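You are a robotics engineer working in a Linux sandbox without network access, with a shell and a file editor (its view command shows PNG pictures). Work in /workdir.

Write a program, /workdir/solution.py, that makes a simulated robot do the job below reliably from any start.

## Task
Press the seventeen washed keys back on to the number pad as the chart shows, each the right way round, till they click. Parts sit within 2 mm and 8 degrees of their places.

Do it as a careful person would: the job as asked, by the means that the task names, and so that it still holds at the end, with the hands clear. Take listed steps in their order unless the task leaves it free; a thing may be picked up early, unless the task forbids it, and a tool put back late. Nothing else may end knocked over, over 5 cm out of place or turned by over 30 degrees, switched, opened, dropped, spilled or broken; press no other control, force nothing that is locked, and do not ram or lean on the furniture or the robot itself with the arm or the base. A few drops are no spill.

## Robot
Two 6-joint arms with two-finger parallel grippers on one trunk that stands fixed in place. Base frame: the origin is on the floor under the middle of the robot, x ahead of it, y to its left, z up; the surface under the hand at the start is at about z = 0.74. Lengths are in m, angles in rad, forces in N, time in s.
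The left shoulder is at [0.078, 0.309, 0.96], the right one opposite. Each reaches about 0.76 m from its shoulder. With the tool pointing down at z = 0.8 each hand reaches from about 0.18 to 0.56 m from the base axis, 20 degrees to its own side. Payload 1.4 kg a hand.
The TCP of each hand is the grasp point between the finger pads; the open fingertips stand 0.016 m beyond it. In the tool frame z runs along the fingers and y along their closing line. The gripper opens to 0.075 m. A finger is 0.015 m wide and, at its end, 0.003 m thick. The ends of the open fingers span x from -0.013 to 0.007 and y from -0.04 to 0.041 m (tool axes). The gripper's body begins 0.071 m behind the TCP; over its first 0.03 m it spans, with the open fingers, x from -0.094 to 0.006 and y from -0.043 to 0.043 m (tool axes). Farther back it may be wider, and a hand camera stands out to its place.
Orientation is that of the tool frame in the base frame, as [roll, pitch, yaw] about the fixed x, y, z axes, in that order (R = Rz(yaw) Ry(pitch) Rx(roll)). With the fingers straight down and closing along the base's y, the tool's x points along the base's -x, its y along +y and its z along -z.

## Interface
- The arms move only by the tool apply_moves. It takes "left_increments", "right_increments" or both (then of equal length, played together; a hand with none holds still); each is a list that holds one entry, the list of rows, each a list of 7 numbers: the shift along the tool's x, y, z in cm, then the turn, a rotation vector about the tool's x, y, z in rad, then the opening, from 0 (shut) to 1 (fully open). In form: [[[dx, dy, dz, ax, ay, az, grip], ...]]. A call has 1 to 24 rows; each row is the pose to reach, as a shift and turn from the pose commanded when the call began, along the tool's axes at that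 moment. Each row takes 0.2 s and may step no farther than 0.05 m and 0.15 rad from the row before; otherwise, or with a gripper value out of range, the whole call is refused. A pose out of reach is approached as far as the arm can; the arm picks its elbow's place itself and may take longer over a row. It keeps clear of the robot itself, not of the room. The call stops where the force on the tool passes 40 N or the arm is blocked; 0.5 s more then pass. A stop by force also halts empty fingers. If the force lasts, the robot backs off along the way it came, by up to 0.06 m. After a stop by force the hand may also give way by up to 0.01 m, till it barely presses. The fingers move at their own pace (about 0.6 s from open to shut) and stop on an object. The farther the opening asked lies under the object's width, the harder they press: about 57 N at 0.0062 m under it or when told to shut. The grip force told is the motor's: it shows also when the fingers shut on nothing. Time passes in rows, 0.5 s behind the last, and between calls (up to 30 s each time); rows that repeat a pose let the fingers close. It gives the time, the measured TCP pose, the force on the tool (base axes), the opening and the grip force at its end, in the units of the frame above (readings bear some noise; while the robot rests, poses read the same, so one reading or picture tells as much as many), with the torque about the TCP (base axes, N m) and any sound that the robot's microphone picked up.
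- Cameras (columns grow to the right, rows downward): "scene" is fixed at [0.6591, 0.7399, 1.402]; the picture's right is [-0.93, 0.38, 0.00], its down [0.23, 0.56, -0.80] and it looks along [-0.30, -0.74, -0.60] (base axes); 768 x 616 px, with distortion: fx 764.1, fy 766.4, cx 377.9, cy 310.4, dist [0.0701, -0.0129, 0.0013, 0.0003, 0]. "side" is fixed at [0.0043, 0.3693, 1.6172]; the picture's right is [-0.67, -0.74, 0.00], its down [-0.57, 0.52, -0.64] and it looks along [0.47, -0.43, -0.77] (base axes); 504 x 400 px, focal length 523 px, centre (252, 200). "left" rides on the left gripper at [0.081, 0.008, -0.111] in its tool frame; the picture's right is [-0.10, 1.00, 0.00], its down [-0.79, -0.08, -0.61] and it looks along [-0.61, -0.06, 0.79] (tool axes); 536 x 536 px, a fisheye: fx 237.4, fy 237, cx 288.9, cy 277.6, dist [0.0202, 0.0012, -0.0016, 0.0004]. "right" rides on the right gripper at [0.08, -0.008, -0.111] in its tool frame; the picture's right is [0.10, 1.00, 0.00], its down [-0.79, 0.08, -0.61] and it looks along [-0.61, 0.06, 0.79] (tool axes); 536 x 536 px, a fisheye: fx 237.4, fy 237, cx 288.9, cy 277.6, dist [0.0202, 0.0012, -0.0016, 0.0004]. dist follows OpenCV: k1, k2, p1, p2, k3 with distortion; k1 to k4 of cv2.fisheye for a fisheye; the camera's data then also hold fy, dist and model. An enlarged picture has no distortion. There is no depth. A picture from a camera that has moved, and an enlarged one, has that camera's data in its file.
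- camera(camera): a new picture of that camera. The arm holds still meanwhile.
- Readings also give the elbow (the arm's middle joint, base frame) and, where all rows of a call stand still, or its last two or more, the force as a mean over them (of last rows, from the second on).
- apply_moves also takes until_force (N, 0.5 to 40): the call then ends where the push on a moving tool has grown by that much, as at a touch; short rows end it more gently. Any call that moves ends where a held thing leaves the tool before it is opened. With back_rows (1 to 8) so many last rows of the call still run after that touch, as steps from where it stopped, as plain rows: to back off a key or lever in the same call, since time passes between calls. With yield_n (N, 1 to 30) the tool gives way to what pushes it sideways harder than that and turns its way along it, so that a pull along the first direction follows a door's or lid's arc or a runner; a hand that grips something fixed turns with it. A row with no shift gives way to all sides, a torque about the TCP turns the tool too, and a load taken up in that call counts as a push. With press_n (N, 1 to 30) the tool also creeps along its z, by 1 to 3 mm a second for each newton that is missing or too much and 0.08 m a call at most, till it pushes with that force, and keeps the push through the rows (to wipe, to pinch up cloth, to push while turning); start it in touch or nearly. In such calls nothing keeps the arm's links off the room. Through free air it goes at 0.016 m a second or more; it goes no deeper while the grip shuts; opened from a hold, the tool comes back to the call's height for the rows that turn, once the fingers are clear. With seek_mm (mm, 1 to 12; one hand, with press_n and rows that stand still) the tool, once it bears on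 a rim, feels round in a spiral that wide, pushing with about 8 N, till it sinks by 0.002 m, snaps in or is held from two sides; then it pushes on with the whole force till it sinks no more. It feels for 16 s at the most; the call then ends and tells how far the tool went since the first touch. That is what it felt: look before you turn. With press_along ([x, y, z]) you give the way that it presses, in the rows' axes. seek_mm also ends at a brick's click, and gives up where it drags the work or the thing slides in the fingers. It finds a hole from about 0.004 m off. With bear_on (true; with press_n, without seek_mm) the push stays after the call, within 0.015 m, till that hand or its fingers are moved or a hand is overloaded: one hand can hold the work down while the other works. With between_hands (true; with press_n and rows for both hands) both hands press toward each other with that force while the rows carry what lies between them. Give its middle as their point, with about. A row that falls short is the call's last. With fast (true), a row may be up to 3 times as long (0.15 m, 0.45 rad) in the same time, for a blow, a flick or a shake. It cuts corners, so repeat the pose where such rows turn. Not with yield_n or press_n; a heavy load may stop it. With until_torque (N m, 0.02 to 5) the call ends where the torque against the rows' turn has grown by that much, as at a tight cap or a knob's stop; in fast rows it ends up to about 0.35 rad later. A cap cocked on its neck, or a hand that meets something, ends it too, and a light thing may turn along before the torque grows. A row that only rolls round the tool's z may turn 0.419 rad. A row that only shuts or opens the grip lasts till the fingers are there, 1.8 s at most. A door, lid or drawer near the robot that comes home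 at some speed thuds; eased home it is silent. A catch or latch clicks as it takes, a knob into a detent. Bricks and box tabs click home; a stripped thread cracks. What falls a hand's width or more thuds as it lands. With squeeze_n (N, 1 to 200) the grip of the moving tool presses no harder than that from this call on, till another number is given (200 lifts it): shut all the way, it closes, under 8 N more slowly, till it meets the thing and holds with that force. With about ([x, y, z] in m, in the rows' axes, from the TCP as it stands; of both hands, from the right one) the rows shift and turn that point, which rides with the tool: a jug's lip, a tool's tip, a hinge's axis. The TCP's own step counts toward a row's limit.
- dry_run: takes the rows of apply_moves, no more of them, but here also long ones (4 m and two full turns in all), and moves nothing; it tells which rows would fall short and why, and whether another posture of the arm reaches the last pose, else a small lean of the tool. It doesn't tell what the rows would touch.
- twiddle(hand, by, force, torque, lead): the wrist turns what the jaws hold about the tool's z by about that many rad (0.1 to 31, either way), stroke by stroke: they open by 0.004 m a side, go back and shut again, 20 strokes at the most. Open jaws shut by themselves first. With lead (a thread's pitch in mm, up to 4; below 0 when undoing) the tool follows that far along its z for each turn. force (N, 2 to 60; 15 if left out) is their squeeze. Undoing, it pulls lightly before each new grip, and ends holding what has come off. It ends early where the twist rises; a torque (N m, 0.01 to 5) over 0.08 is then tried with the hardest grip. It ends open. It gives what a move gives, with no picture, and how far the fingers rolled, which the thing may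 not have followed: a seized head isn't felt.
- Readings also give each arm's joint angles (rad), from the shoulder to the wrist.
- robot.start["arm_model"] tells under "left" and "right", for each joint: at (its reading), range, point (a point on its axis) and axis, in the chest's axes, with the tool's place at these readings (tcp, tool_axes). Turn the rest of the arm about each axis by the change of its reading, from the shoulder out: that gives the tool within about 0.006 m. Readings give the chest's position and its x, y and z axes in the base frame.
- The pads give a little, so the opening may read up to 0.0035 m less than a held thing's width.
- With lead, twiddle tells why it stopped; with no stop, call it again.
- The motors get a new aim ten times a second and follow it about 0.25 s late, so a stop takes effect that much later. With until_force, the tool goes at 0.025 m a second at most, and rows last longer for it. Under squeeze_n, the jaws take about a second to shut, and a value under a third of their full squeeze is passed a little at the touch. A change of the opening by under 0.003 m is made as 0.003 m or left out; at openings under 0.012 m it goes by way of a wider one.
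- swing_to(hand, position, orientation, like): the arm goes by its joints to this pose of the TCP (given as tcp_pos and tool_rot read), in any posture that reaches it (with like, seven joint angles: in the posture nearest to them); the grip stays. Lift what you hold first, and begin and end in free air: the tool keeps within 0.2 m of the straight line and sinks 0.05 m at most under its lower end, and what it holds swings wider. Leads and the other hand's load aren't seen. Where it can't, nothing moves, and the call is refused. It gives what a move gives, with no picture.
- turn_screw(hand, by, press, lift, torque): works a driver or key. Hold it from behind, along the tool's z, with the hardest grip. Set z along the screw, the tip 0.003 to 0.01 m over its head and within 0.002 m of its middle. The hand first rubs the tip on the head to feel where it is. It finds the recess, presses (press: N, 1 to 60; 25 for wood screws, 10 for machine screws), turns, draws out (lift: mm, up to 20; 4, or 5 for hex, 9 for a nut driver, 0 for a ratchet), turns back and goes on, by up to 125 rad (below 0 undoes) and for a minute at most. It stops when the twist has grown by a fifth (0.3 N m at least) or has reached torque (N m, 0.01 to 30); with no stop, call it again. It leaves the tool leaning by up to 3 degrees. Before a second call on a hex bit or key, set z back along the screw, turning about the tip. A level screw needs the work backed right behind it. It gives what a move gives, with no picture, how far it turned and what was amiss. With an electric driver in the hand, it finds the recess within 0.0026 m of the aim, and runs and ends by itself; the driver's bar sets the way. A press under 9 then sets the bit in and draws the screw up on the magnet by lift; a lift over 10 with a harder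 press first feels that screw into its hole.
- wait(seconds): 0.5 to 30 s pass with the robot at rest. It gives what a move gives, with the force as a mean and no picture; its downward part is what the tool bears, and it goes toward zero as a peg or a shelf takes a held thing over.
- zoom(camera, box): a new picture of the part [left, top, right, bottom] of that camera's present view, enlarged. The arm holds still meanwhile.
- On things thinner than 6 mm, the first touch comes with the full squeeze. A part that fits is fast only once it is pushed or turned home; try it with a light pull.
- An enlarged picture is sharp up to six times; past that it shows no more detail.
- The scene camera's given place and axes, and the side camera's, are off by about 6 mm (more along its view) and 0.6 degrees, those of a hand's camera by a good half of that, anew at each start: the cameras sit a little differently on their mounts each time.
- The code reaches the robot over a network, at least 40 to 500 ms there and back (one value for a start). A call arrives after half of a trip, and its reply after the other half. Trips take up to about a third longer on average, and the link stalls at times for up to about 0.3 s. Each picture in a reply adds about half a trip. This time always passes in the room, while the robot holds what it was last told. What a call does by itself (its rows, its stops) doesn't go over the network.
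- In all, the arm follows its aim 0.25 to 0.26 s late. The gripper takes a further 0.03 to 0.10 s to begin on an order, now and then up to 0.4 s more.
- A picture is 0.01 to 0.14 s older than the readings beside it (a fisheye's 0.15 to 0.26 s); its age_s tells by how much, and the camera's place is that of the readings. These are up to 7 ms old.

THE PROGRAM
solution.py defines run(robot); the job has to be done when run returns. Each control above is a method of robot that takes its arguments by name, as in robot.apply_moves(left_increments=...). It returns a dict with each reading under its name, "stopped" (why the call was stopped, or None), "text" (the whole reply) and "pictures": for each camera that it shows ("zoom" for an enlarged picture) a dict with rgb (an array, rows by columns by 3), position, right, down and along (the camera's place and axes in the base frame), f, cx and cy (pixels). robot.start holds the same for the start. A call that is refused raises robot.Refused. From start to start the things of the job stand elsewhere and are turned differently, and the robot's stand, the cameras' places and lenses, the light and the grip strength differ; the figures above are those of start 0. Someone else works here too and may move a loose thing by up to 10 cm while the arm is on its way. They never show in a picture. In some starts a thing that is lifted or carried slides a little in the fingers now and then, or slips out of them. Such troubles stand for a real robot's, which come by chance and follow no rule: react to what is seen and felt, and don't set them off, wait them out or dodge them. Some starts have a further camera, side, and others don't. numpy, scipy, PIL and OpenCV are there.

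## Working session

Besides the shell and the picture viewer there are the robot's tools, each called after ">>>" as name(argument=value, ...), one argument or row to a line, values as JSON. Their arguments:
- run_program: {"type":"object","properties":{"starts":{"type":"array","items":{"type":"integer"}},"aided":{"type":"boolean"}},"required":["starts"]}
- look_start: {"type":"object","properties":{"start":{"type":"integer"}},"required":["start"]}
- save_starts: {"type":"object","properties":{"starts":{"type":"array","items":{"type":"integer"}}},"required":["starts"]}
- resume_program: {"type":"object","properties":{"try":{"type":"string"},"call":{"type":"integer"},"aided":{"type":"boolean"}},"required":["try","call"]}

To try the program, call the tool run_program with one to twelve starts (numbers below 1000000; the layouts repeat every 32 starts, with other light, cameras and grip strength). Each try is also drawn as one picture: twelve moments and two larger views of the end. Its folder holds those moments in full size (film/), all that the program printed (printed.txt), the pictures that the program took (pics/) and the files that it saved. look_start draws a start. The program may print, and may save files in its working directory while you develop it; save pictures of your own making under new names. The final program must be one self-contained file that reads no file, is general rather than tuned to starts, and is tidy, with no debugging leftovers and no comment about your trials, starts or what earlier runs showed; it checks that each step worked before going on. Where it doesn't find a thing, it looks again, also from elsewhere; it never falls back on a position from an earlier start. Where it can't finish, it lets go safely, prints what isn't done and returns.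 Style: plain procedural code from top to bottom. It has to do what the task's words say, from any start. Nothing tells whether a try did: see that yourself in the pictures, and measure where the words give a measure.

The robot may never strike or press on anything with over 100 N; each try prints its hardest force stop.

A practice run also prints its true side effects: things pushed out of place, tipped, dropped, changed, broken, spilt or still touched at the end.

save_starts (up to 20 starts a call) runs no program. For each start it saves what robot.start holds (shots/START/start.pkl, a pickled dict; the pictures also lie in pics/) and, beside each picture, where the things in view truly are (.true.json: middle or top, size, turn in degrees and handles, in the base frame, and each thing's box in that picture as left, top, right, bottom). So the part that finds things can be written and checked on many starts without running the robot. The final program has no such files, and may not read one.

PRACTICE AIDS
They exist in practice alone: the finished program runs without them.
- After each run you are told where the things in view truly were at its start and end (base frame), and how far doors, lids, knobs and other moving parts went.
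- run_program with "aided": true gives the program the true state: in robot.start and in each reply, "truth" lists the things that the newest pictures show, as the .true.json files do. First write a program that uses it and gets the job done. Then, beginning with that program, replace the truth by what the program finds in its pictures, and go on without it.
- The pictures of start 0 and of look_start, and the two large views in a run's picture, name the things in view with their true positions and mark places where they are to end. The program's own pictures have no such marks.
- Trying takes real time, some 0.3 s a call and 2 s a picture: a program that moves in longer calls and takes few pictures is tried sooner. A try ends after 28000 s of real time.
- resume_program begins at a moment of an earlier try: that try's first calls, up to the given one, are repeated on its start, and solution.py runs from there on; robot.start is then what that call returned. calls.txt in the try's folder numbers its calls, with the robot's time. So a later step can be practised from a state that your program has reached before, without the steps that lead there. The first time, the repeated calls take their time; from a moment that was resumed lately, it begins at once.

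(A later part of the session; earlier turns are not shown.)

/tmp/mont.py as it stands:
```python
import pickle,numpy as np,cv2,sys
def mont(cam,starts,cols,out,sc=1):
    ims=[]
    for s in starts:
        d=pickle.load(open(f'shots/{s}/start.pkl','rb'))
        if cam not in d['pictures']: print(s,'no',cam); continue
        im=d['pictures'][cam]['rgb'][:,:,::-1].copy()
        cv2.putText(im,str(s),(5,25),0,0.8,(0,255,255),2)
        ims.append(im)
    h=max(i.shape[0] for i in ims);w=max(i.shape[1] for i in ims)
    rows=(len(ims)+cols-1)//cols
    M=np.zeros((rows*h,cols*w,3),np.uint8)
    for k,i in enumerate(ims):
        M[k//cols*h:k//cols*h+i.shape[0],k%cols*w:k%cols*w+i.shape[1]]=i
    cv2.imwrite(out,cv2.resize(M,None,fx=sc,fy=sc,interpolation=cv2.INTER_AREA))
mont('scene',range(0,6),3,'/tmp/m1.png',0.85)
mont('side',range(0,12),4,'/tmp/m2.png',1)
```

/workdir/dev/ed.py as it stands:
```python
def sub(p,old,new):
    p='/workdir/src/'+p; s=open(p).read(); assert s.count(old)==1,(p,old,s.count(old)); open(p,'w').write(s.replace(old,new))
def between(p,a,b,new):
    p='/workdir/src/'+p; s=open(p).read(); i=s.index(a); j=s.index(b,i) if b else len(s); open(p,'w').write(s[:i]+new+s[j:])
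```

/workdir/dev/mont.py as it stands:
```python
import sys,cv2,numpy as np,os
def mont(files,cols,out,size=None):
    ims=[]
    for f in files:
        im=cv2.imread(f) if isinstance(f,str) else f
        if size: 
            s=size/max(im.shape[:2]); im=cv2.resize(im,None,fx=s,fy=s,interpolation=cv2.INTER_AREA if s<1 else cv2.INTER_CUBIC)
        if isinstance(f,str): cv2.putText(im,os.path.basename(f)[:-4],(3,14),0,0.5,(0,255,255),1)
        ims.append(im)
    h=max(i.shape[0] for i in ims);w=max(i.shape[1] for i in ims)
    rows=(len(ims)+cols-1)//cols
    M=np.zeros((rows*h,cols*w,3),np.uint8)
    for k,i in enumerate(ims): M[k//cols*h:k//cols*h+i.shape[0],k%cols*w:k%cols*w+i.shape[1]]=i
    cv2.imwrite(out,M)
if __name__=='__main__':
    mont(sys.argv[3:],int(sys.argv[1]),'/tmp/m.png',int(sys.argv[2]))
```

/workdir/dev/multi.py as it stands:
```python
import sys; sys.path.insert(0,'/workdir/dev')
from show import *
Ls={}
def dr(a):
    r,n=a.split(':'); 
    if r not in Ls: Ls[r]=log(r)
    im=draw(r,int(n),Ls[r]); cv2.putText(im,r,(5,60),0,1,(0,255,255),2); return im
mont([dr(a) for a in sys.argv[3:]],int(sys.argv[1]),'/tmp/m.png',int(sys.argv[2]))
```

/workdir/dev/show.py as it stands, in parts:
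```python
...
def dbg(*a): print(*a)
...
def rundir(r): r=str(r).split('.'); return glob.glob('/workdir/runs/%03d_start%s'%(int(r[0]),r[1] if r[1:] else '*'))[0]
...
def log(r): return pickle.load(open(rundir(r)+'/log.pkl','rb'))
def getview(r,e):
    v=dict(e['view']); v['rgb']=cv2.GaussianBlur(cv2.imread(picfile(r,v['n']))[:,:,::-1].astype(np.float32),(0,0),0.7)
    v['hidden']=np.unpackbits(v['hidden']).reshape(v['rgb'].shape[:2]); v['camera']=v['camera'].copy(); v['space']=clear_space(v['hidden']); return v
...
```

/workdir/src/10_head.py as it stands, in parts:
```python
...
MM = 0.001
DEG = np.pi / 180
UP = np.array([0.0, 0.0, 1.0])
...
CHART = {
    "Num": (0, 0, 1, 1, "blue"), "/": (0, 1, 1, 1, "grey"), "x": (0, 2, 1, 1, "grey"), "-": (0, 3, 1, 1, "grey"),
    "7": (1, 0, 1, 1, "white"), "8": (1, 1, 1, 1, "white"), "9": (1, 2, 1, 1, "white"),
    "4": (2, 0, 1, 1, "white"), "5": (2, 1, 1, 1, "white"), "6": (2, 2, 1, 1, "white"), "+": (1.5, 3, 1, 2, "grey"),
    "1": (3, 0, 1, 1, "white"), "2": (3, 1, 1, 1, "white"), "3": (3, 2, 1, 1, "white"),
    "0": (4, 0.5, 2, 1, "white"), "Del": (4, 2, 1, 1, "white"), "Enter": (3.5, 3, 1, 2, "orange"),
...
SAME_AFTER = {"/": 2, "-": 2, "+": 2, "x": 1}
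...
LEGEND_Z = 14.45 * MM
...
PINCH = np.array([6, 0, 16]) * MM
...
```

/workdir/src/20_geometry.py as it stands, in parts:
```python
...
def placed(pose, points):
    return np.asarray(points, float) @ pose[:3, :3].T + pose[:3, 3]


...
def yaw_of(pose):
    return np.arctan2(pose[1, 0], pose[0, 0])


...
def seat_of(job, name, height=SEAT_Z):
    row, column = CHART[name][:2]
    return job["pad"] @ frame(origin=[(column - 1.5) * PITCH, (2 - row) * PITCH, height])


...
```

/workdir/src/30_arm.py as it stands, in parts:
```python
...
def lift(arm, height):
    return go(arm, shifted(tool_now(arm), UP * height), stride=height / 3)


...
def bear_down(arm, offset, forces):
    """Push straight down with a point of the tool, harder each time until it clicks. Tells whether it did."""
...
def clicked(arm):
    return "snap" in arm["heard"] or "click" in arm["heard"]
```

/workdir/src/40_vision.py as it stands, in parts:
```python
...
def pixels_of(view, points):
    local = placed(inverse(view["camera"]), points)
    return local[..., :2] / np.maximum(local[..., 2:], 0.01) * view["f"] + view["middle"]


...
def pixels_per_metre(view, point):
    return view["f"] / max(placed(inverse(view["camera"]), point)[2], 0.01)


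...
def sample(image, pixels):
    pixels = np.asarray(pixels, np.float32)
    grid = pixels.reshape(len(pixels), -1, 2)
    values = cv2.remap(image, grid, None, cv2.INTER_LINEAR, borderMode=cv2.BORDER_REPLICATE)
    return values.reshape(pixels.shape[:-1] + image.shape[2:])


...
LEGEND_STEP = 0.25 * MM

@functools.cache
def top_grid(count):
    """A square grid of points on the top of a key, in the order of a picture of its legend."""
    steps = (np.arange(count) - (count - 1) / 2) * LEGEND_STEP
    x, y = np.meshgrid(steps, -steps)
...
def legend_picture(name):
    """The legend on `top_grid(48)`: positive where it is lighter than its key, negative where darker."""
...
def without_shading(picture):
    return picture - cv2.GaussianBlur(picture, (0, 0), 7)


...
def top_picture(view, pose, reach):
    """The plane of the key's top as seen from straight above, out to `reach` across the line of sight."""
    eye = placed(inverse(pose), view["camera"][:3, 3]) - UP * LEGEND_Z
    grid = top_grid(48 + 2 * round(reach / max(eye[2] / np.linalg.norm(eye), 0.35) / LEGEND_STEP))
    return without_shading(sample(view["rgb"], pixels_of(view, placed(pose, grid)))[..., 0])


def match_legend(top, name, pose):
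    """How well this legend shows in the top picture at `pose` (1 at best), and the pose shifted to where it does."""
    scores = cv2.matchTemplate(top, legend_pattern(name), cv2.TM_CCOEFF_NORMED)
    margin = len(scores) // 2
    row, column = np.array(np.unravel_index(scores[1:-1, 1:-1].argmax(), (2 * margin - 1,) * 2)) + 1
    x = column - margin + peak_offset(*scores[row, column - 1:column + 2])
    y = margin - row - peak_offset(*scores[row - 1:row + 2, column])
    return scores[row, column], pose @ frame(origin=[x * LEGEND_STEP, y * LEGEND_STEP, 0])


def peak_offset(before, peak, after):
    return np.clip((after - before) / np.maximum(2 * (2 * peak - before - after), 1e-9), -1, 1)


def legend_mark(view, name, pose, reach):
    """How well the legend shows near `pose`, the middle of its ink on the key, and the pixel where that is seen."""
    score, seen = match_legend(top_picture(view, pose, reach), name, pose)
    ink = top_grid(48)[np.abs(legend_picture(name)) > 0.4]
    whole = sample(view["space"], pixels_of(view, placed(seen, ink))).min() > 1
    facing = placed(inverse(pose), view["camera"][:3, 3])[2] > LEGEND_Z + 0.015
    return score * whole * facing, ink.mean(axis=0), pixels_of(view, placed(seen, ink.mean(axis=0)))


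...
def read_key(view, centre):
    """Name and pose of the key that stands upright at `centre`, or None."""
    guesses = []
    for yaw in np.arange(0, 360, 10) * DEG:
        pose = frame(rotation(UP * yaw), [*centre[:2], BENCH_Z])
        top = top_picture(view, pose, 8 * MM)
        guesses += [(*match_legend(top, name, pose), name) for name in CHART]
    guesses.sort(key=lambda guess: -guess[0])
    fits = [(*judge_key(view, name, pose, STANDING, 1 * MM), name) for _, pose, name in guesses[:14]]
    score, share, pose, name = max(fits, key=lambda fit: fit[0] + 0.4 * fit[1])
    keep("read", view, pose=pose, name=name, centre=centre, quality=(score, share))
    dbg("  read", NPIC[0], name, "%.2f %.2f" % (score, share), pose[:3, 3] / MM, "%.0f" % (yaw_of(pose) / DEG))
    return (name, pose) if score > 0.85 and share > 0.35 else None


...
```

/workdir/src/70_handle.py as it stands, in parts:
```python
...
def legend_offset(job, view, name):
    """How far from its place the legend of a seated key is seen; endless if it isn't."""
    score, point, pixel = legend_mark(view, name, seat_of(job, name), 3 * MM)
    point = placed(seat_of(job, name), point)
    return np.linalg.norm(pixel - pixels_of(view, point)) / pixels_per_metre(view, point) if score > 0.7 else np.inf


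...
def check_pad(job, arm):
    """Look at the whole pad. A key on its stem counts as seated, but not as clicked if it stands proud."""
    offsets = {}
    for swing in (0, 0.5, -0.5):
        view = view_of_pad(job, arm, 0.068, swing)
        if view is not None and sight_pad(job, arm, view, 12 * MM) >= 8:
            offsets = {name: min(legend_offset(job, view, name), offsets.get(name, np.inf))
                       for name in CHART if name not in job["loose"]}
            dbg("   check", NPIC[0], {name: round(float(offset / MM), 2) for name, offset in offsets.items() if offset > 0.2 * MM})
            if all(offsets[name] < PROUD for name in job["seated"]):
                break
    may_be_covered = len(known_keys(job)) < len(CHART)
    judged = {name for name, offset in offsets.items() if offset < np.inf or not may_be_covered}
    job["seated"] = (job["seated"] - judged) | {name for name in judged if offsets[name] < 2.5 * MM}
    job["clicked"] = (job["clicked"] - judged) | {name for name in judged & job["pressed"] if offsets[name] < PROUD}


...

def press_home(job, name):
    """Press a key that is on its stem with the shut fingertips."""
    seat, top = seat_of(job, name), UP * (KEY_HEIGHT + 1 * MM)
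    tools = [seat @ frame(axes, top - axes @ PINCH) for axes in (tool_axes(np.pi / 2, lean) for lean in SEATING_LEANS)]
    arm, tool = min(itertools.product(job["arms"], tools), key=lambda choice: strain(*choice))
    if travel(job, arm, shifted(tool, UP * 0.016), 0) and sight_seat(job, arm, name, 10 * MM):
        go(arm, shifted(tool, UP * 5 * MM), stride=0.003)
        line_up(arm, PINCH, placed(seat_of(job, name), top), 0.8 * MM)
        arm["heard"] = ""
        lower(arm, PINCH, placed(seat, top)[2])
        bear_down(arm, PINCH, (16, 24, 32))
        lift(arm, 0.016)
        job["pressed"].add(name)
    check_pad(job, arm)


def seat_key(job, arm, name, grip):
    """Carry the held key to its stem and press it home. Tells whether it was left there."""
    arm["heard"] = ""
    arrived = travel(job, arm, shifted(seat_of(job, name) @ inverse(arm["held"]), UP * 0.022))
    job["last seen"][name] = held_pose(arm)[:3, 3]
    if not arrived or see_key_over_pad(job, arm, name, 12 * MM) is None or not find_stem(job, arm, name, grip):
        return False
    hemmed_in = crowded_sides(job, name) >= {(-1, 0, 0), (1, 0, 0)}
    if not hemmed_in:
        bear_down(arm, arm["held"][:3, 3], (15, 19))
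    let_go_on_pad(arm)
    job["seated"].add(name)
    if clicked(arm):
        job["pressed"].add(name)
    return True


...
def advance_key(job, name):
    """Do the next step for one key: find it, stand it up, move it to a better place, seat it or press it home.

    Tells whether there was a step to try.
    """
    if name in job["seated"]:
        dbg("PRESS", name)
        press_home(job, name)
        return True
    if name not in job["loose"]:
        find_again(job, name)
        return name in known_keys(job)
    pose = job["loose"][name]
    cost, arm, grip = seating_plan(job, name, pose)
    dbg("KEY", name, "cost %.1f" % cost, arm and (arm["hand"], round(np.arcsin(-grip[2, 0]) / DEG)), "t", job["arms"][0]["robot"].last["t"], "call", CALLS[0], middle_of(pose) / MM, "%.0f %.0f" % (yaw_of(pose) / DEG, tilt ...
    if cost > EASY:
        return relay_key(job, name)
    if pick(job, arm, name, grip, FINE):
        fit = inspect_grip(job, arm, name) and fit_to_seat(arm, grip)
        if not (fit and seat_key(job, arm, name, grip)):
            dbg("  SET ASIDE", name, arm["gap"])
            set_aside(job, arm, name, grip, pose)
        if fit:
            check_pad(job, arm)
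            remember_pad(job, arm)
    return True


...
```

```bash
cd /workdir && cat > dev/lsc.py <<'E'
import sys,re; sys.path.insert(0,'/workdir/dev')
from show import *
import collections
for r in sys.argv[1:]:
    L=log(r); txt=open(rundir(r)+'/dbg.txt').read()
    ns=[int(x) for x in re.findall(r'check (\d+)',txt)]
    P={e['view']['n']:e for e in L if e['tag']=='pad'}
    S=collections.defaultdict(list); B=collections.defaultdict(list)
    for n in ns:
        e=P[n]; v=getview(r,e); job={'pad':e['pad']}
        for name in CHART:
            s=legend_mark(v,name,seat_of(job,name),3*MM)[0]
            (S if name in e['seated'] else B)[name].append(s)
    print(r,'ppmm %.1f'%(pixels_per_metre(v,job['pad'][:3,3]+UP*.04)*MM),' '.join('%s %.2f/%.2f'%(k,min(x),np.median(x)) for k,x in S.items() if min(x)<0.88),'| bare',' '.join('%s %.2f'%(k,max(x)) for k,x in B.items() if max(x)>0.5))
E
python dev/lsc.py 27.128 27.129 27.130 27.131 27.132 27.133 27.134 27.135 27.136 27.137 27.138 27.140 26.42 26.39 26.40 26.41 26.43 26.45 26.46 24.17 24.18 24.19 24.20 24.22 24.24 24.26; python dev/multi.py 3 600 27.128:73 27.129:80 26.42:80
```

```text
27.128 ppmm 3.1 Num 0.63/0.68 | bare Num 0.66 / 0.53 - 0.61
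27.129 ppmm 3.1 Num 0.73/0.79 7 0.82/0.84 8 0.84/0.86 9 0.81/0.83 6 0.86/0.92 | bare / 0.57
27.130 ppmm 3.0 Num 0.72/0.73 7 0.84/0.86 8 0.85/0.87 9 0.85/0.88 4 0.88/0.89 Del 0.87/0.88 | bare / 0.54
27.131 ppmm 3.1 Num 0.70/0.71 7 0.85/0.87 8 0.85/0.87 9 0.86/0.88 | bare - 0.61
27.132 ppmm 3.1 Num 0.75/0.76 7 0.86/0.89 8 0.86/0.89 | bare - 0.63
27.133 ppmm 3.1 Num 0.73/0.74 7 0.86/0.88 8 0.86/0.88 9 0.88/0.89 | bare - 0.63
27.134 ppmm 3.1 Num 0.79/0.81 7 0.88/0.89 8 0.87/0.89 | bare 
27.135 ppmm 3.1 Num 0.72/0.74 7 0.85/0.87 8 0.85/0.87 9 0.87/0.89 4 0.88/0.90 Enter 0.87/0.87 | bare 
27.136 ppmm 3.1 Num 0.80/0.82 7 0.87/0.88 9 0.88/0.91 | bare - 0.61
27.137 ppmm 3.1 Num 0.74/0.76 7 0.85/0.86 8 0.84/0.86 9 0.86/0.87 Enter 0.87/0.87 | bare - 0.65
27.138 ppmm 3.1 Num 0.78/0.81 | bare - 0.60
27.140 ppmm 3.1 Num 0.82/0.83 - 0.79/0.83 7 0.84/0.85 8 0.85/0.87 9 0.84/0.85 6 0.86/0.87 3 0.86/0.87 Enter 0.85/0.85 | bare / 0.54 - 0.69
26.42 ppmm 3.1 Num 0.66/0.67 7 0.82/0.85 8 0.83/0.86 9 0.84/0.86 4 0.87/0.89 Del 0.88/0.89 Enter 0.76/0.87 | bare - 0.64
26.39 ppmm 3.1 Num 0.76/0.77 7 0.86/0.88 8 0.87/0.89 9 0.87/0.89 | bare 
26.40 ppmm 3.0 Num 0.49/0.74 / 0.11/0.93 7 0.85/0.88 8 0.84/0.87 9 0.87/0.88 Del 0.88/0.89 | bare x 0.62 - 0.65
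26.41 ppmm 3.0 Num 0.77/0.79 7 0.88/0.89 | bare 
26.43 ppmm 3.2 Num 0.76/0.78 7 0.87/0.89 8 0.86/0.88 | bare - 0.63
26.45 ppmm 3.1 Num 0.83/0.84 | bare 
26.46 ppmm 3.2 Num 0.85/0.86 | bare - 0.62
24.17 ppmm 3.2 Num 0.66/0.73 7 0.80/0.87 8 0.82/0.87 9 0.85/0.89 4 0.88/0.89 Enter 0.84/0.86 | bare / 0.50 - 0.56
24.18 ppmm 3.1 Num 0.72/0.73 7 0.84/0.86 8 0.83/0.85 9 0.86/0.87 4 0.87/0.89 | bare - 0.63
24.19 ppmm 3.1 Num 0.83/0.85 | bare - 0.60
24.20 ppmm 3.1 Num 0.70/0.71 7 0.84/0.87 8 0.84/0.87 9 0.87/0.88 Del 0.88/0.89 | bare - 0.63
24.22 ppmm 3.0 Num 0.80/0.87 7 0.85/0.87 8 0.88/0.89 9 0.86/0.88 | bare / 0.53 - 0.68
24.24 ppmm 3.2 Num 0.79/0.80 7 0.87/0.90 8 0.87/0.88 | bare - 0.64
24.26 ppmm 3.1 Num 0.73/0.74 7 0.84/0.86 8 0.85/0.87 9 0.87/0.88 | bare - 0.61
```

View /tmp/m.png

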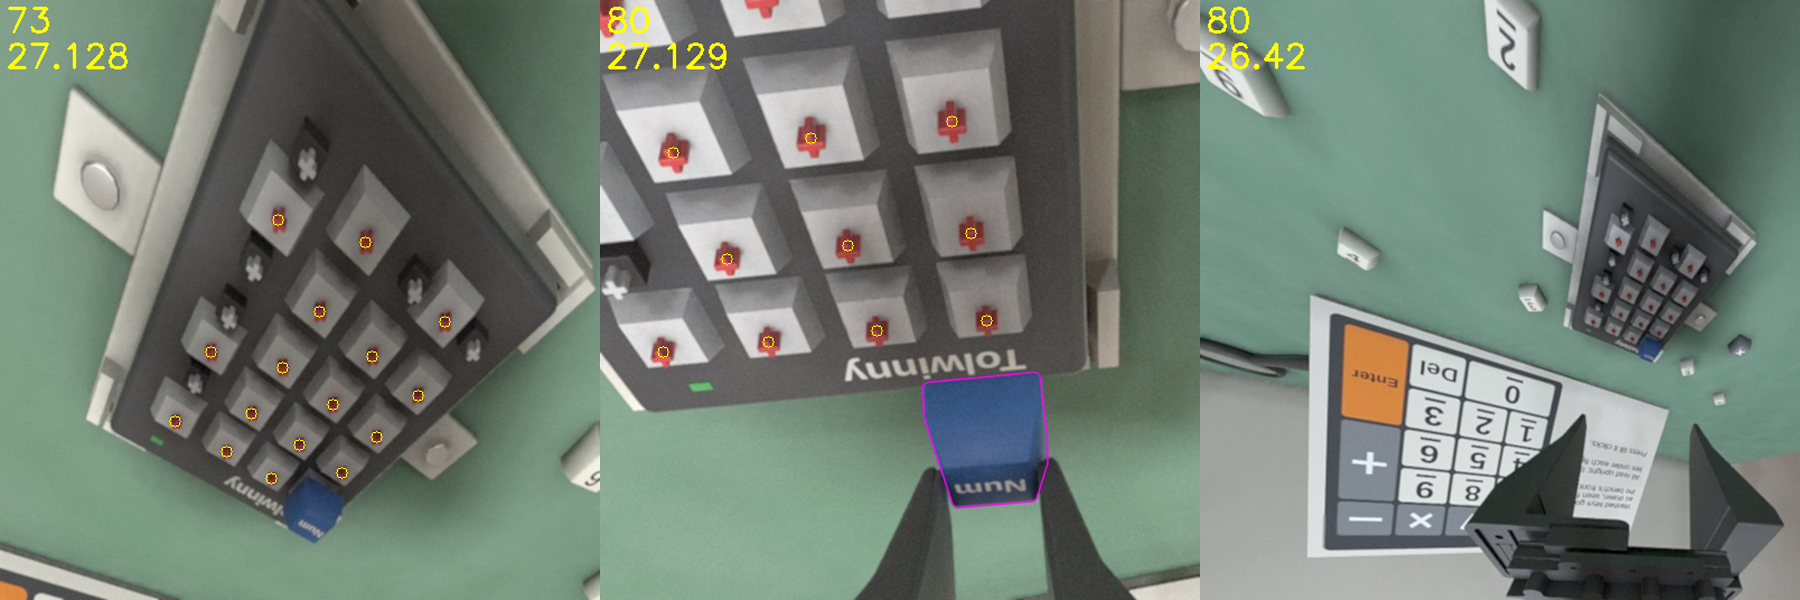

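```bash
cd /workdir && cat > dev/lsc2.py <<'E'
import sys,re; sys.path.insert(0,'/workdir/dev')
from show import *
import collections
SIG=[0,0.8,1.2,1.6,2.0]
S={s:collections.defaultdict(list) for s in SIG}; B={s:collections.defaultdict(list) for s in SIG}; O={s:collections.defaultdict(list) for s in SIG}
def match(view,name,pose,s):
    top=top_picture(view,pose,3*MM); pat=legend_picture(name)
    if s:
        px=pixels_of(view,placed(pose,[(0,0,LEGEND_Z),(LEGEND_STEP,0,LEGEND_Z),(0,LEGEND_STEP,LEGEND_Z)]))
        sx,sy=s*np.linalg.norm(np.linalg.inv(px[1:]-px[0]),axis=0)
        pat=cv2.GaussianBlur(pat,(0,0),sigmaX=sx,sigmaY=sy)
    scores=cv2.matchTemplate(top,without_shading(pat),cv2.TM_CCOEFF_NORMED)
    margin = len(scores) // 2
    row, column = np.array(np.unravel_index(scores[1:-1, 1:-1].argmax(), (2 * margin - 1,) * 2)) + 1
    x = column - margin + peak_offset(*scores[row, column - 1:column + 2])
    y = margin - row - peak_offset(*scores[row - 1:row + 2, column])
    return scores[row,column],np.hypot(x,y)*.25
for r in sys.argv[1:]:
    L=log(r); txt=open(rundir(r)+'/dbg.txt').read()
    ns=[int(x) for x in re.findall(r'check (\d+)',txt)]
    if r=='27.128': ns=ns[:4]
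    P={e['view']['n']:e for e in L if e['tag']=='pad'}
    for n in ns:
        e=P[n]; v=getview(r,e); job={'pad':e['pad']}
        for name in CHART:
            for s in SIG:
                sc,off=match(v,name,seat_of(job,name),s)
                (S if name in e['seated'] else B)[s][name].append(sc)
                if name in e['seated']: O[s][name].append(off)
for name in CHART:
    print('%-5s'%name,' | '.join('%.2f %.2f b%.2f o%.2f'%(np.percentile(S[s][name],1),np.median(S[s][name]),max(B[s][name]),np.percentile(O[s][name],90)) for s in SIG))
E
python dev/lsc2.py 27.128 27.129 27.130 27.131 27.132 27.133 27.134 27.135 27.136 27.137 27.138 27.140 26.42 26.39 26.45 26.46 24.17 24.20
```

```text
Num   0.66 0.76 b0.44 o0.18 | 0.83 0.90 b0.52 o0.20 | 0.86 0.90 b0.56 o0.24 | 0.81 0.88 b0.58 o0.38 | 0.77 0.87 b0.59 o0.65
/     0.91 0.94 b0.57 o0.25 | 0.94 0.96 b0.58 o0.24 | 0.92 0.95 b0.58 o0.24 | 0.88 0.92 b0.56 o0.24 | 0.83 0.87 b0.54 o0.25
x     0.92 0.96 b0.37 o0.21 | 0.95 0.97 b0.41 o0.21 | 0.92 0.96 b0.44 o0.21 | 0.86 0.91 b0.46 o0.21 | 0.77 0.83 b0.47 o0.20
-     0.81 0.96 b0.69 o0.20 | 0.84 0.97 b0.71 o0.20 | 0.85 0.96 b0.71 o0.21 | 0.83 0.92 b0.68 o0.21 | 0.80 0.86 b0.65 o0.22
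7     0.82 0.87 b0.30 o0.19 | 0.85 0.90 b0.34 o0.19 | 0.85 0.87 b0.39 o0.17 | 0.81 0.83 b0.45 o0.16 | 0.75 0.77 b0.48 o0.19
8     0.83 0.87 b0.33 o0.14 | 0.87 0.90 b0.40 o0.14 | 0.87 0.90 b0.46 o0.14 | 0.85 0.87 b0.52 o0.12 | 0.80 0.82 b0.57 o0.12
9     0.82 0.89 b0.33 o0.12 | 0.87 0.91 b0.40 o0.11 | 0.88 0.90 b0.46 o0.10 | 0.86 0.87 b0.52 o0.09 | 0.81 0.83 b0.57 o0.11
4     0.88 0.90 b0.40 o0.13 | 0.91 0.93 b0.46 o0.13 | 0.90 0.91 b0.50 o0.12 | 0.86 0.88 b0.53 o0.12 | 0.81 0.84 b0.55 o0.15
5     0.89 0.92 b0.31 o0.10 | 0.91 0.93 b0.36 o0.10 | 0.91 0.92 b0.41 o0.10 | 0.88 0.90 b0.46 o0.09 | 0.84 0.85 b0.52 o0.09
6     0.86 0.92 b0.36 o0.09 | 0.89 0.93 b0.40 o0.09 | 0.89 0.93 b0.45 o0.08 | 0.87 0.90 b0.50 o0.08 | 0.83 0.86 b0.55 o0.09
+     0.94 0.98 b0.45 o0.09 | 0.97 0.98 b0.47 o0.09 | 0.94 0.97 b0.48 o0.09 | 0.90 0.94 b0.48 o0.09 | 0.84 0.90 b0.48 o0.09
1     0.90 0.93 b0.39 o0.13 | 0.92 0.94 b0.43 o0.13 | 0.91 0.92 b0.46 o0.13 | 0.88 0.90 b0.48 o0.12 | 0.84 0.85 b0.51 o0.12
2     0.90 0.92 b0.36 o0.10 | 0.91 0.93 b0.36 o0.11 | 0.91 0.92 b0.36 o0.10 | 0.89 0.90 b0.39 o0.10 | 0.86 0.87 b0.44 o0.09
3     0.87 0.93 b0.32 o0.08 | 0.88 0.93 b0.36 o0.08 | 0.88 0.93 b0.39 o0.08 | 0.87 0.91 b0.44 o0.08 | 0.85 0.88 b0.49 o0.07
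0     0.94 0.96 b0.34 o0.09 | 0.94 0.96 b0.33 o0.09 | 0.94 0.95 b0.33 o0.09 | 0.92 0.93 b0.36 o0.09 | 0.88 0.90 b0.40 o0.08
Del   0.88 0.90 b0.33 o0.20 | 0.88 0.90 b0.36 o0.20 | 0.87 0.89 b0.40 o0.21 | 0.84 0.86 b0.44 o0.21 | 0.79 0.82 b0.49 o0.21
Enter 0.78 0.89 b0.41 o0.15 | 0.81 0.89 b0.53 o0.15 | 0.80 0.86 b0.58 o0.17 | 0.76 0.81 b0.61 o0.18 | 0.72 0.77 b0.61 o0.24
```

```bash
cd /workdir && cat > dev/rsc.py <<'E'
import sys,re; sys.path.insert(0,'/workdir/dev')
from show import *
import show, collections
S=collections.defaultdict(list); T=collections.defaultdict(list)
for r in sys.argv[1:]:
    for e in log(r):
        if e['tag'] in('read','track') and e['quality'][1]>0.35:
            v=getview(r,e); s=legend_mark(v,e['name'],e['pose'],0.5*MM)[0]
            if s>0: (S if e['tag']=='read' else T)[e['name']].append(s)
for k in CHART: print('%-5s'%k,'read',np.round(np.sort(S[k])[:5],2).astype(str),'track',np.round(np.percentile(T[k],[0,2,10,50]),2).astype(str))
E
python dev/rsc.py 27.128 27.129 27.130 27.131 27.133 27.135 27.137 27.140 | tr -d "'"
python - <<'E'
import sys; sys.path.insert(0,'/workdir/dev')
from ed import sub, between
sub('40_vision.py','''@functools.cache
def legend_pattern(name):
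    return without_shading(legend_picture(name))
''','''@functools.cache
def legend_pattern(name, blur):
    return without_shading(cv2.GaussianBlur(legend_picture(name), (0, 0), sigmaX=blur[0], sigmaY=blur[1]))
''')
sub('40_vision.py','''    """The plane of the key's top as seen from straight above, out to `reach` across the line of sight."""
''','''    """The plane of the key's top as seen from straight above, out to `reach` across the line of sight.

    Also returns how blurred it is along its x and y, in steps of its grid.
    """
''')
sub('40_vision.py','''    return without_shading(sample(view["rgb"], pixels_of(view, placed(pose, grid)))[..., 0])
''','''    pixels = pixels_of(view, placed(pose, grid))
    middle = len(grid) // 2
    steps = pixels[[middle, middle + 1], [middle + 1, middle]] - pixels[middle, middle]
    blur = np.clip(0.8 * np.linalg.norm(np.linalg.pinv(steps), axis=0), 0.1, 3).round(1)
    return without_shading(sample(view["rgb"], pixels)[..., 0]), tuple(blur)
''')
sub('40_vision.py','''def match_legend(top, name, pose):''','''def match_legend(top, blur, name, pose):''')
sub('40_vision.py','''legend_pattern(name), cv2''','''legend_pattern(name, blur), cv2''')
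sub('40_vision.py','''match_legend(top_picture(view, pose, reach), name, pose)''','''match_legend(*top_picture(view, pose, reach), name, pose)''')
sub('40_vision.py','''        top = top_picture(view, pose, 8 * MM)
        guesses += [(*match_legend(top, name, pose), name) for name in CHART]''','''        top, blur = top_picture(view, pose, 8 * MM)
        guesses += [(*match_legend(top, blur, name, pose), name) for name in CHART]''')
E
echo; python dev/rsc.py 27.128 27.129 27.130 27.131 27.133 27.135 27.137 27.140 | tr -d "'"
```

```text
Num   read [0.71 0.89 0.91 0.91 0.92] track [0.0 0.69 0.81 0.92]
/     read [0.96 0.96 0.98 0.98 0.98] track [0.7 0.73 0.9 0.95]
x     read [0.93 0.96 0.96 0.97 0.98] track [0.75 0.77 0.9 0.96]
-     read [0.39 0.49 0.58 0.59 0.59] track [0.51 0.77 0.89 0.96]
7     read [0.91 0.96 0.98 0.98 0.98] track [0.76 0.8 0.84 0.9]
8     read [0.94 0.94 0.95 0.95 0.97] track [0.73 0.79 0.83 0.91]
9     read [0.9 0.91 0.93 0.96 0.96] track [0.78 0.84 0.88 0.93]
4     read [0.9 0.9 0.95 0.96 0.98] track [0.44 0.6 0.86 0.92]
5     read [0.92 0.99 0.99 0.99 0.99] track [0.72 0.84 0.89 0.93]
6     read [0.94 0.95 0.95 0.95 0.96] track [0.84 0.86 0.88 0.92]
+     read [0.98 0.98 0.98 0.98 0.98] track [0.92 0.93 0.95 0.97]
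1     read [0.96 0.96 0.97 0.97 0.98] track [0.83 0.86 0.89 0.92]
2     read [0.95 0.95 0.95 0.96 0.97] track [0.8 0.84 0.88 0.93]
3     read [0.9 0.95 0.96 0.97 0.98] track [0.42 0.64 0.88 0.93]
0     read [0.93 0.96 0.96 0.98 0.98] track [0.91 0.91 0.93 0.96]
Del   read [0.84 0.84 0.94 0.95 0.96] track [0.85 0.86 0.88 0.91]
Enter read [0.87 0.87 0.91 0.94 0.96] track [0.71 0.82 0.84 0.87]

Num   read [0.95 0.95 0.96 0.96 0.97] track [0.0 0.71 0.81 0.92]
/     read [0.98 0.98 0.98 0.99 0.99] track [0.71 0.73 0.9 0.95]
x     read [0.98 0.98 0.99 0.99 0.99] track [0.76 0.78 0.9 0.96]
-     read [0.41 0.51 0.6 0.61 0.62] track [0.54 0.79 0.9 0.96]
7     read [0.95 0.97 0.98 0.98 0.99] track [0.76 0.81 0.84 0.91]
8     read [0.95 0.96 0.96 0.97 0.97] track [0.73 0.8 0.85 0.92]
9     read [0.95 0.95 0.96 0.97 0.97] track [0.84 0.85 0.89 0.93]
4     read [0.93 0.95 0.97 0.97 0.98] track [0.51 0.68 0.87 0.93]
5     read [0.93 0.99 0.99 0.99 0.99] track [0.72 0.84 0.9 0.93]
6     read [0.96 0.96 0.96 0.96 0.97] track [0.84 0.87 0.88 0.93]
+     read [0.97 0.97 0.97 0.99 0.99] track [0.93 0.94 0.95 0.98]
1     read [0.97 0.97 0.97 0.98 0.98] track [0.83 0.86 0.89 0.92]
2     read [0.96 0.96 0.97 0.97 0.97] track [0.8 0.84 0.88 0.92]
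3     read [0.93 0.96 0.97 0.98 0.98] track [0.45 0.64 0.88 0.93]
0     read [0.95 0.96 0.97 0.98 0.98] track [0.91 0.91 0.93 0.96]
Del   read [0.9 0.9 0.95 0.96 0.97] track [0.85 0.86 0.88 0.91]
Enter read [0.91 0.95 0.96 0.97 0.97] track [0.75 0.84 0.84 0.88]
```

```bash
cd /workdir && python - <<'E'
import sys; sys.path.insert(0,'/workdir/dev')
from ed import sub, between
sub('70_handle.py','''if score > 0.7 else np.inf''','''if score > 0.75 else np.inf''')
sub('70_handle.py','''    """Look at the whole pad. A key on its stem counts as seated, but not as clicked if it stands proud."""
''','''    """Look at the whole pad. A key on its stem counts as seated, but not as clicked if it stands proud.

    A key that has clicked is fast on its stem, so it still counts where its legend can't be made out.
    """
''')
sub('70_handle.py','''    judged = {name for name, offset in offsets.items() if offset < np.inf or not may_be_covered}
''','''    judged = {name for name in offsets if offsets[name] < np.inf or not (may_be_covered or name in job["clicked"])}
''')
sub('70_handle.py','''    if clicked(arm):
        job["pressed"].add(name)
    return True''','''    if clicked(arm):
        job["pressed"].add(name)
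        job["clicked"].add(name)
    return True''')
E
cat > dev/rr.py <<'E'
import sys,re,time; sys.path.insert(0,'/workdir/dev')
from show import *
import show
Q=[]
show.dbg=lambda *a: None
show.keep=lambda tag,view,**k: Q.append(k)
n=0;t=time.time()
for r in sys.argv[1:]:
    for e in log(r):
        if e['tag']=='read':
            v=getview(r,e); got=show.read_key(v,e['centre']); n+=1
            old=e['quality'][0]>0.85 and e['quality'][1]>0.35
            q=Q[-1]; turn=(yaw_of(q['pose'])-yaw_of(e['pose']))/DEG; step=SAME_AFTER.get(e['name'],4)*90; turn=(turn+step/2)%step-step/2
            if bool(got)!=old or got and (got[0]!=e['name'] or abs(turn)>3) or (not got and q['quality'][0]>0.75): print(r,v['n'],e['name'],'%.2f %.2f'%e['quality'],'->',q['name'],'%.2f %.2f'%q['quality'],round(turn))
print(n,(time.time()-t)/n)
E
(python dev/rr.py 27.128 27.129 27.130 27.131 27.133 27.135 27.137 27.140 26.39 26.40 > /tmp/a.txt &  python dev/rr.py 26.41 26.42 26.43 26.45 26.46 26.47 26.48 26.67 26.70 25.35 > /tmp/b.txt; wait); cat /tmp/a.txt /tmp/b.txt
```

```text
27.128 18 Del 0.84 1.00 -> Del 0.87 1.00 0
27.128 34 0 0.97 0.32 -> 0 0.99 0.47 -2
27.128 89 / 0.74 0.01 -> / 0.76 0.01 1
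27.128 107 - 0.74 0.25 -> - 0.76 0.24 1
27.128 118 - 0.77 0.14 -> - 0.78 0.15 0
27.129 53 Del 0.84 0.80 -> Del 0.90 0.80 0
27.129 63 - 0.79 0.08 -> - 0.79 0.09 0
27.130 74 - 0.64 0.07 -> Num 0.79 0.14 -1
27.137 53 / 0.76 0.09 -> / 0.77 0.10 0
27.140 22 Num 0.71 1.00 -> Num 0.96 1.00 0
297 0.5054571885452528
26.41 30 / 0.78 0.08 -> / 0.80 0.07 1
26.42 49 / 0.69 0.03 -> - 0.79 0.04 70
25.35 440 - 0.64 0.09 -> Enter 0.81 0.08 4
426 0.4988674529841248
```

```bash
cd /workdir && for d in runs/02[2-7]_*; do grep -h "^PRESS" $d/dbg.txt | sort | uniq -c | awk -v d=$d '$1>1{print d,$0}'; done; grep -h "^PRESS" runs/02[2-7]_*/dbg.txt | wc -l; grep -h -A12 "^PRESS" runs/027_start13[0-4]/dbg.txt | cut -c1-150 | head -70
```

```text
runs/027_start128      22 PRESS /
runs/027_start128      22 PRESS x
47
```

```bash
cd /workdir && python - <<'E'
import sys; sys.path.insert(0,'/workdir/dev')
from ed import sub, between
sub('70_handle.py','''        bear_down(arm, PINCH, (16, 24, 32))
        lift(arm, 0.016)
        job["pressed"].add(name)
''','''        if bear_down(arm, PINCH, (16, 24, 32)):
            job["clicked"].add(name)
        job["pressed"].add(name)
        lift(arm, 0.016)
''')
sub('70_handle.py','''    Tells whether there was a step to try.
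''','''    Tells whether it is worth going on with this key.
''')
sub('70_handle.py','''        press_home(job, name)
        return True
''','''        press_home(job, name)
        return name in job["clicked"]
''')
E
cat > dev/margins.py <<'E'
import re,glob,sys,collections,numpy as np
F=[f for p in sys.argv[1:] for f in sorted(glob.glob('/workdir/runs/%s*/dbg.txt'%p)) if '027_start128' not in f]
pad=[];cal=[];ncal=[];off=[];steps=[];mount=[]
for f in F:
    t=open(f).read(); d=f.split('/')[-2]
    pad+=[(float(x),d) for x in re.findall(r'^  pad ([\d.]+)',t,re.M)]
    c=re.findall(r'^  cal (\w+) (\d+) (\d+)',t,re.M); cal+=[(int(x[2]),d) for x in c]; ncal.append((len(c),d))
    for h in ('left','right'):
        last=[int(x[1]) for x in c if x[0]==h]; m=re.findall(r'^  mount %s (\d+)'%h,t,re.M)
        if m: mount.append((int(m[0])-last[-1],d))
    for n,x in re.findall(r'check (\d+) (\{.*\})',t): off+=[(v,k,d,n) for k,v in eval(x,{'inf':np.inf}).items() if v<np.inf]
    k=collections.Counter(re.findall(r'^KEY (\S+)',t,re.M)); steps+=[(v,n,d) for n,v in k.items()]
print('pad miss',sorted(pad)[-4:]); print('cal seen',sorted(cal)[:8]); print('ncal',sorted(ncal)[-4:]); print('mount views',sorted(mount)[-5:])
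print('offsets',sorted(off)[-25:]); print('steps',sorted(steps)[-8:])
E
python dev/margins.py 022 023 024 027; python dev/margins.py 025 026
```

```text
pad miss [(3.0022575568544028, '022_start10'), (3.306673858038042, '027_start136'), (3.5179214196421698, '022_start5'), (4.01432124597641, '027_start133')]
cal seen [(0, '022_start5'), (0, '022_start5'), (0, '027_start133'), (9, '027_start132'), (14, '022_start16'), (14, '024_start76'), (15, '022_start10'), (15, '027_start129')]
ncal [(6, '027_start140'), (7, '027_start132'), (7, '027_start133'), (8, '022_start5')]
mount views [(2, '027_start138'), (2, '027_start140'), (2, '027_start140'), (3, '022_start10'), (3, '027_start138')]
offsets [(0.22, '/', '027_start137', '75'), (0.22, 'Del', '024_start22', '239'), (0.22, 'Del', '027_start129', '245'), (0.22, 'Num', '024_start29', '209'), (0.23, '-', '024_start21', '98'), (0.23, '-', '024_start29', '103'), (0.23, '-', '024_start29', '82'), (0.23, '/', '024_start21', '78'), (0.23, '/', '024_start21', '79'), (0.23, '/', '027_start137', '98'), (0.23, 'Del', '024_start29', '218'), (0.23, 'x', '024_start29', '74'), (0.24, '-', '024_start29', '126'), (0.24, '-', '027_start140', '134'), (0.24, '-', '027_start140', '152'), (0.24, 'x', '024_start21', '98'), (0.25, '/', '027_start132', '108'), (0.25, 'x', '024_start29', '94'), (0.26, '/', '024_start23', '83'), (0.27, '/', '024_start21', '77'), (0.28, '-', '024_start29', '94'), (0.28, 'Del', '027_start140', '253'), (0.29, '-', '027_start140', '124'), (0.3, '-', '027_start140', '110'), (0.3, '/', '024_start21', '108')]
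steps [(8, '0', '022_start6'), (8, '3', '022_start11'), (8, '4', '022_start12'), (8, '7', '022_start13'), (8, '7', '022_start8'), (8, '7', '022_start9'), (8, 'Del', '022_start14'), (8, 'Enter', '022_start10')]
pad miss [(2.4728846303453076, '025_start36'), (2.50952763323235, '026_start40'), (3.053793908299509, '026_start67'), (3.227891089371673, '026_start69')]
cal seen [(0, '025_start37'), (0, '025_start37'), (0, '026_start69'), (0, '026_start69'), (14, '026_start48'), (15, '025_start108'), (16, '025_start25'), (16, '025_start28')]
ncal [(6, '026_start67'), (6, '026_start70'), (8, '025_start37'), (8, '026_start69')]
mount views [(2, '026_start67'), (2, '026_start69'), (2, '026_start69'), (2, '026_start70'), (2, '026_start70')]
offsets [(0.24, 'Del', '026_start45', '278'), (0.25, '-', '025_start108', '218'), (0.25, '-', '025_start108', '257'), (0.25, '-', '025_start37', '529'), (0.25, '/', '025_start37', '109'), (0.25, '7', '025_start37', '471'), (0.26, '-', '025_start108', '136'), (0.26, '-', '025_start27', '161'), (0.26, '-', '025_start37', '481'), (0.26, '-', '025_start37', '581'), (0.26, '/', '025_start36', '125'), (0.27, '-', '025_start108', '181'), (0.27, '-', '025_start37', '384'), (0.27, '-', '025_start37', '556'), (0.28, '-', '025_start108', '161'), (0.28, '/', '025_start37', '281'), (0.29, '-', '025_start108', '208'), (0.29, '/', '025_start37', '171'), (0.29, '/', '025_start37', '639'), (0.29, '4', '025_start34', '476'), (0.29, '4', '025_start34', '477'), (0.31, '-', '025_start108', '135'), (0.37, '-', '025_start108', '217'), (0.87, 'x', '026_start48', '73'), (6.25, '-', '025_start28', '108')]
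steps [(11, '7', '025_start38'), (12, '-', '025_start35'), (15, '8', '025_start37'), (18, '-', '025_start25'), (18, '/', '025_start35'), (18, 'x', '025_start35'), (18, 'x', '025_start37'), (24, '-', '026_start47')]
```

```bash
cd /workdir && for d in 027_start133 022_start5 025_start37 026_start69 027_start136 027_start132; do echo $d; grep -h "^  pad\|^  cal\|^PAD" runs/$d/dbg.txt | cut -c1-140; done; python dev/multi.py 4 450 27.133:1 27.133:2 27.133:3 27.133:8 22.5:1 22.5:2 22.5:3 22.5:8
```

```text
027_start133
  pad 4.01432124597641 [ 552.8 -151.   740. ] -90.00000000000001
  cal left 3 17 [ 0.   3.9  4.4 55.5 18.  -9.3] [ 20.6 -27.2   2.6   1.7   0.7  -0.4]
  cal left 3 0 [ 0.   3.9  4.4 55.5 18.  -9.3] [ 20.6 -27.2   2.6   1.7   0.7  -0.4]
  cal left 4 17 [ 0.   2.4  0.4 62.4 24.9  6. ] [ 22.5 -17.5   0.2   9.1  -6.2 -11. ]
  cal left 5 17 [ 0.   1.  -2.8 64.8 20.  10.2] [ 22.7 -14.6  -1.4  10.3  -8.6 -12.8]
  cal right 8 17 [  0.    0.4   0.6  -1.4 -34.5  13.5] [-4.9 -7.4 -0.5  2.   2.5 -1.3]
  cal right 9 17 [  0.   -1.2   2.9  -1.3 -26.2  23.8] [ -4.7 -12.7  -0.9   4.7   4.1  10.9]
  cal right 10 17 [  0.   -1.    3.5  -0.1 -35.1  21.1] [ -7.1 -12.5  -2.1  -1.9  -2.8   4.7]
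PAD [ 535.7 -130.4  740. ] -89.26562207749564
022_start5
  pad 3.5179214196421698 [ 554.1 -155.   740. ] -90.00000000000001
  cal left 3 17 [  0.    3.6   4.7  58.3  22.4 -12.4] [ 18.2 -26.4   2.8   1.8  -0.1   1.1]
  cal left 3 0 [  0.    3.6   4.7  58.3  22.4 -12.4] [ 18.2 -26.4   2.8   1.8  -0.1   1.1]
  cal left 3 0 [  0.    3.6   4.7  58.3  22.4 -12.4] [ 18.2 -26.4   2.8   1.8  -0.1   1.1]
  cal left 4 17 [  0.    4.3   5.3  56.6  13.3 -20.3] [ 13.7 -30.4   2.8   2.8  -1.2  12.9]
  cal left 5 17 [ 0.  -1.1 12.6 56.2 19.8 -4.1] [ 21.  -23.7  -0.2   6.1  -6.2  -3.8]
  cal right 8 17 [  0.   -1.2  -0.4  -8.2 -29.2  20.4] [-13.1  -5.9  -0.6   2.    0.6  -3. ]
  cal right 9 17 [  0.   -2.5   2.4  -1.3 -33.7  23.1] [-10.7  -7.3  -1.3   1.2  -2.2  -2.4]
  cal right 10 17 [  0.   -4.8   4.7   2.4 -35.3  22. ] [-9.9 -7.4 -2.9 -0.3 -6.4 -3.8]
PAD [ 534.7 -129.5  740. ] -89.78365613457426
025_start37
  pad 0.6608875999247118 [ 553.2 -130.7  740. ] -87.99999999999999
  cal right 4 17 [  0.    0.   -0.2  -3.1 -38.2  -3.3] [  5.1 -11.1  -0.2   2.1   2.2   4.7]
  cal right 5 17 [  0.   -1.9   7.1  -0.9 -48.6  -5.9] [ 9.5 -8.9 -2.1 -2.8 -8.  -5.4]
  cal right 6 17 [  0.   -2.2   5.2  -2.1 -38.4  14. ] [ 12.9 -19.2  -2.8  -3.   -7.8  18.1]
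  cal left 9 17 [ 0.   4.6  6.3 54.6 18.4 -6.8] [-0.2 -1.2  1.6  1.8  1.5 17.2]
  cal left 9 0 [ 0.   4.6  6.3 54.6 18.4 -6.8] [-0.2 -1.2  1.6  1.8  1.5 17.2]
  cal left 9 0 [ 0.   4.6  6.3 54.6 18.4 -6.8] [-0.2 -1.2  1.6  1.8  1.5 17.2]
  cal left 10 17 [ 0.   1.3 10.7 62.  23.4 -1.3] [ 3.8  1.6 -1.4  0.   1.3  8.3]
  cal left 11 17 [ 0.   0.1 17.  60.5 17.2  3.2] [ 5.8  2.7 -2.5  3.6 -4.8  9.7]
PAD [ 543.6 -120.3  740. ] -89.0344906996723
026_start69
  pad 3.227891089371673 [ 552.1 -152.1  740. ] -90.00000000000001
  cal left 3 17 [ 0.   3.   3.9 51.2 13.8 -8.9] [ 16.9 -21.9   2.5   1.3   0.4  -1. ]
  cal left 3 0 [ 0.   3.   3.9 51.2 13.8 -8.9] [ 16.9 -21.9   2.5   1.3   0.4  -1. ]
  cal left 3 0 [ 0.   3.   3.9 51.2 13.8 -8.9] [ 16.9 -21.9   2.5   1.3   0.4  -1. ]
  cal left 4 17 [ 0.   1.1  2.7 56.7 18.  -7.8] [ 18.1 -21.8   1.5   0.3   0.9  -3.8]
  cal left 5 17 [ 0.   1.6  7.4 58.5 20.   6.4] [ 24.6 -18.   -0.6   3.1 -10.1 -15.9]
  cal right 8 17 [  0.   -2.9  -1.1   1.4 -38.1  22.1] [-8.4 -5.8  0.9  2.7 -0.6 -1.3]
  cal right 9 17 [  0.   -6.2   2.4   8.4 -34.2  31.6] [-5.3 -8.7 -0.6  3.4 -3.4  8.4]
  cal right 10 17 [  0.   -3.9   2.1   7.2 -37.6  33. ] [-7.  -9.5 -0.4 -1.9 -6.9  7.9]
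PAD [ 534.3 -126.6  740. ] -89.08834578014842
027_start136
  pad 3.306673858038042 [497.9 -63.6 740. ] -86.0
  cal left 3 16 [ 0.   8.1  6.1 52.6 31.1 -2.3] [ 16.9 -31.    1.1   3.3   3.    1.4]
  cal left 4 17 [  0.    6.    9.1  56.    2.1 -45.2] [ -0.5 -49.    0.9   2.5   3.1  51.5]
  cal left 5 17 [  0.    1.1  18.2  47.8 -22.8 -61.8] [ -4.  -62.   -2.3   8.  -14.9  78.9]
  cal right 8 17 [  0.   -5.2  -2.   -9.8 -14.2  53.8] [-31.7  -4.1   0.4   2.2  -2.8 -20.5]
  cal right 9 17 [  0.   -6.9   0.7  -5.1 -24.2  46.1] [-30.4  -0.5  -0.8   0.8  -8.  -31.7]
  cal right 10 17 [  0.   -6.2   1.4  -5.6 -15.4  61.6] [-25.   -5.3  -1.3  -0.1  -9.3 -14.7]
PAD [476.7 -35.5 740. ] -90.52310390248235
027_start132
  pad 0.9683378070193769 [ 508.9 -124.2  740. ] -87.99999999999999
  cal right 4 17 [  0.    1.    3.   38.6 -27.9   3.6] [18.   0.9  2.3  1.5  2.5 -6.3]
  cal right 5 17 [  0.    2.7   5.7  39.1 -27.9  12.5] [23.2 -3.3  2.4 -1.1 -2.8  1.4]
  cal right 6 17 [  0.    1.    3.9  41.5 -19.8  31.3] [ 28.3 -10.5   1.    0.6  -1.6  22. ]
  cal left 9 9 [ 0.   4.   3.9 15.3 -0.6 21.7] [-10.5   5.2  -0.9   0.7   3.5  14. ]
  cal left 10 17 [  0.   -0.5   7.   29.3 -19.5  15.1] [-9.3  1.4 -3.6  2.3 -8.3 28.8]
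  cal left 11 17 [ 0.  -6.2  4.1 30.6 -9.  17.9] [-11.7   3.   -4.1   4.6  -8.2  23.6]
  cal left 12 16 [  0.  -11.2 -11.2  48.6  -4.9  19. ] [-11.1   4.6  -9.5   4.7  -4.3  21.5]
PAD [ 484.6 -122.9  740. ] -89.25912507436347
```

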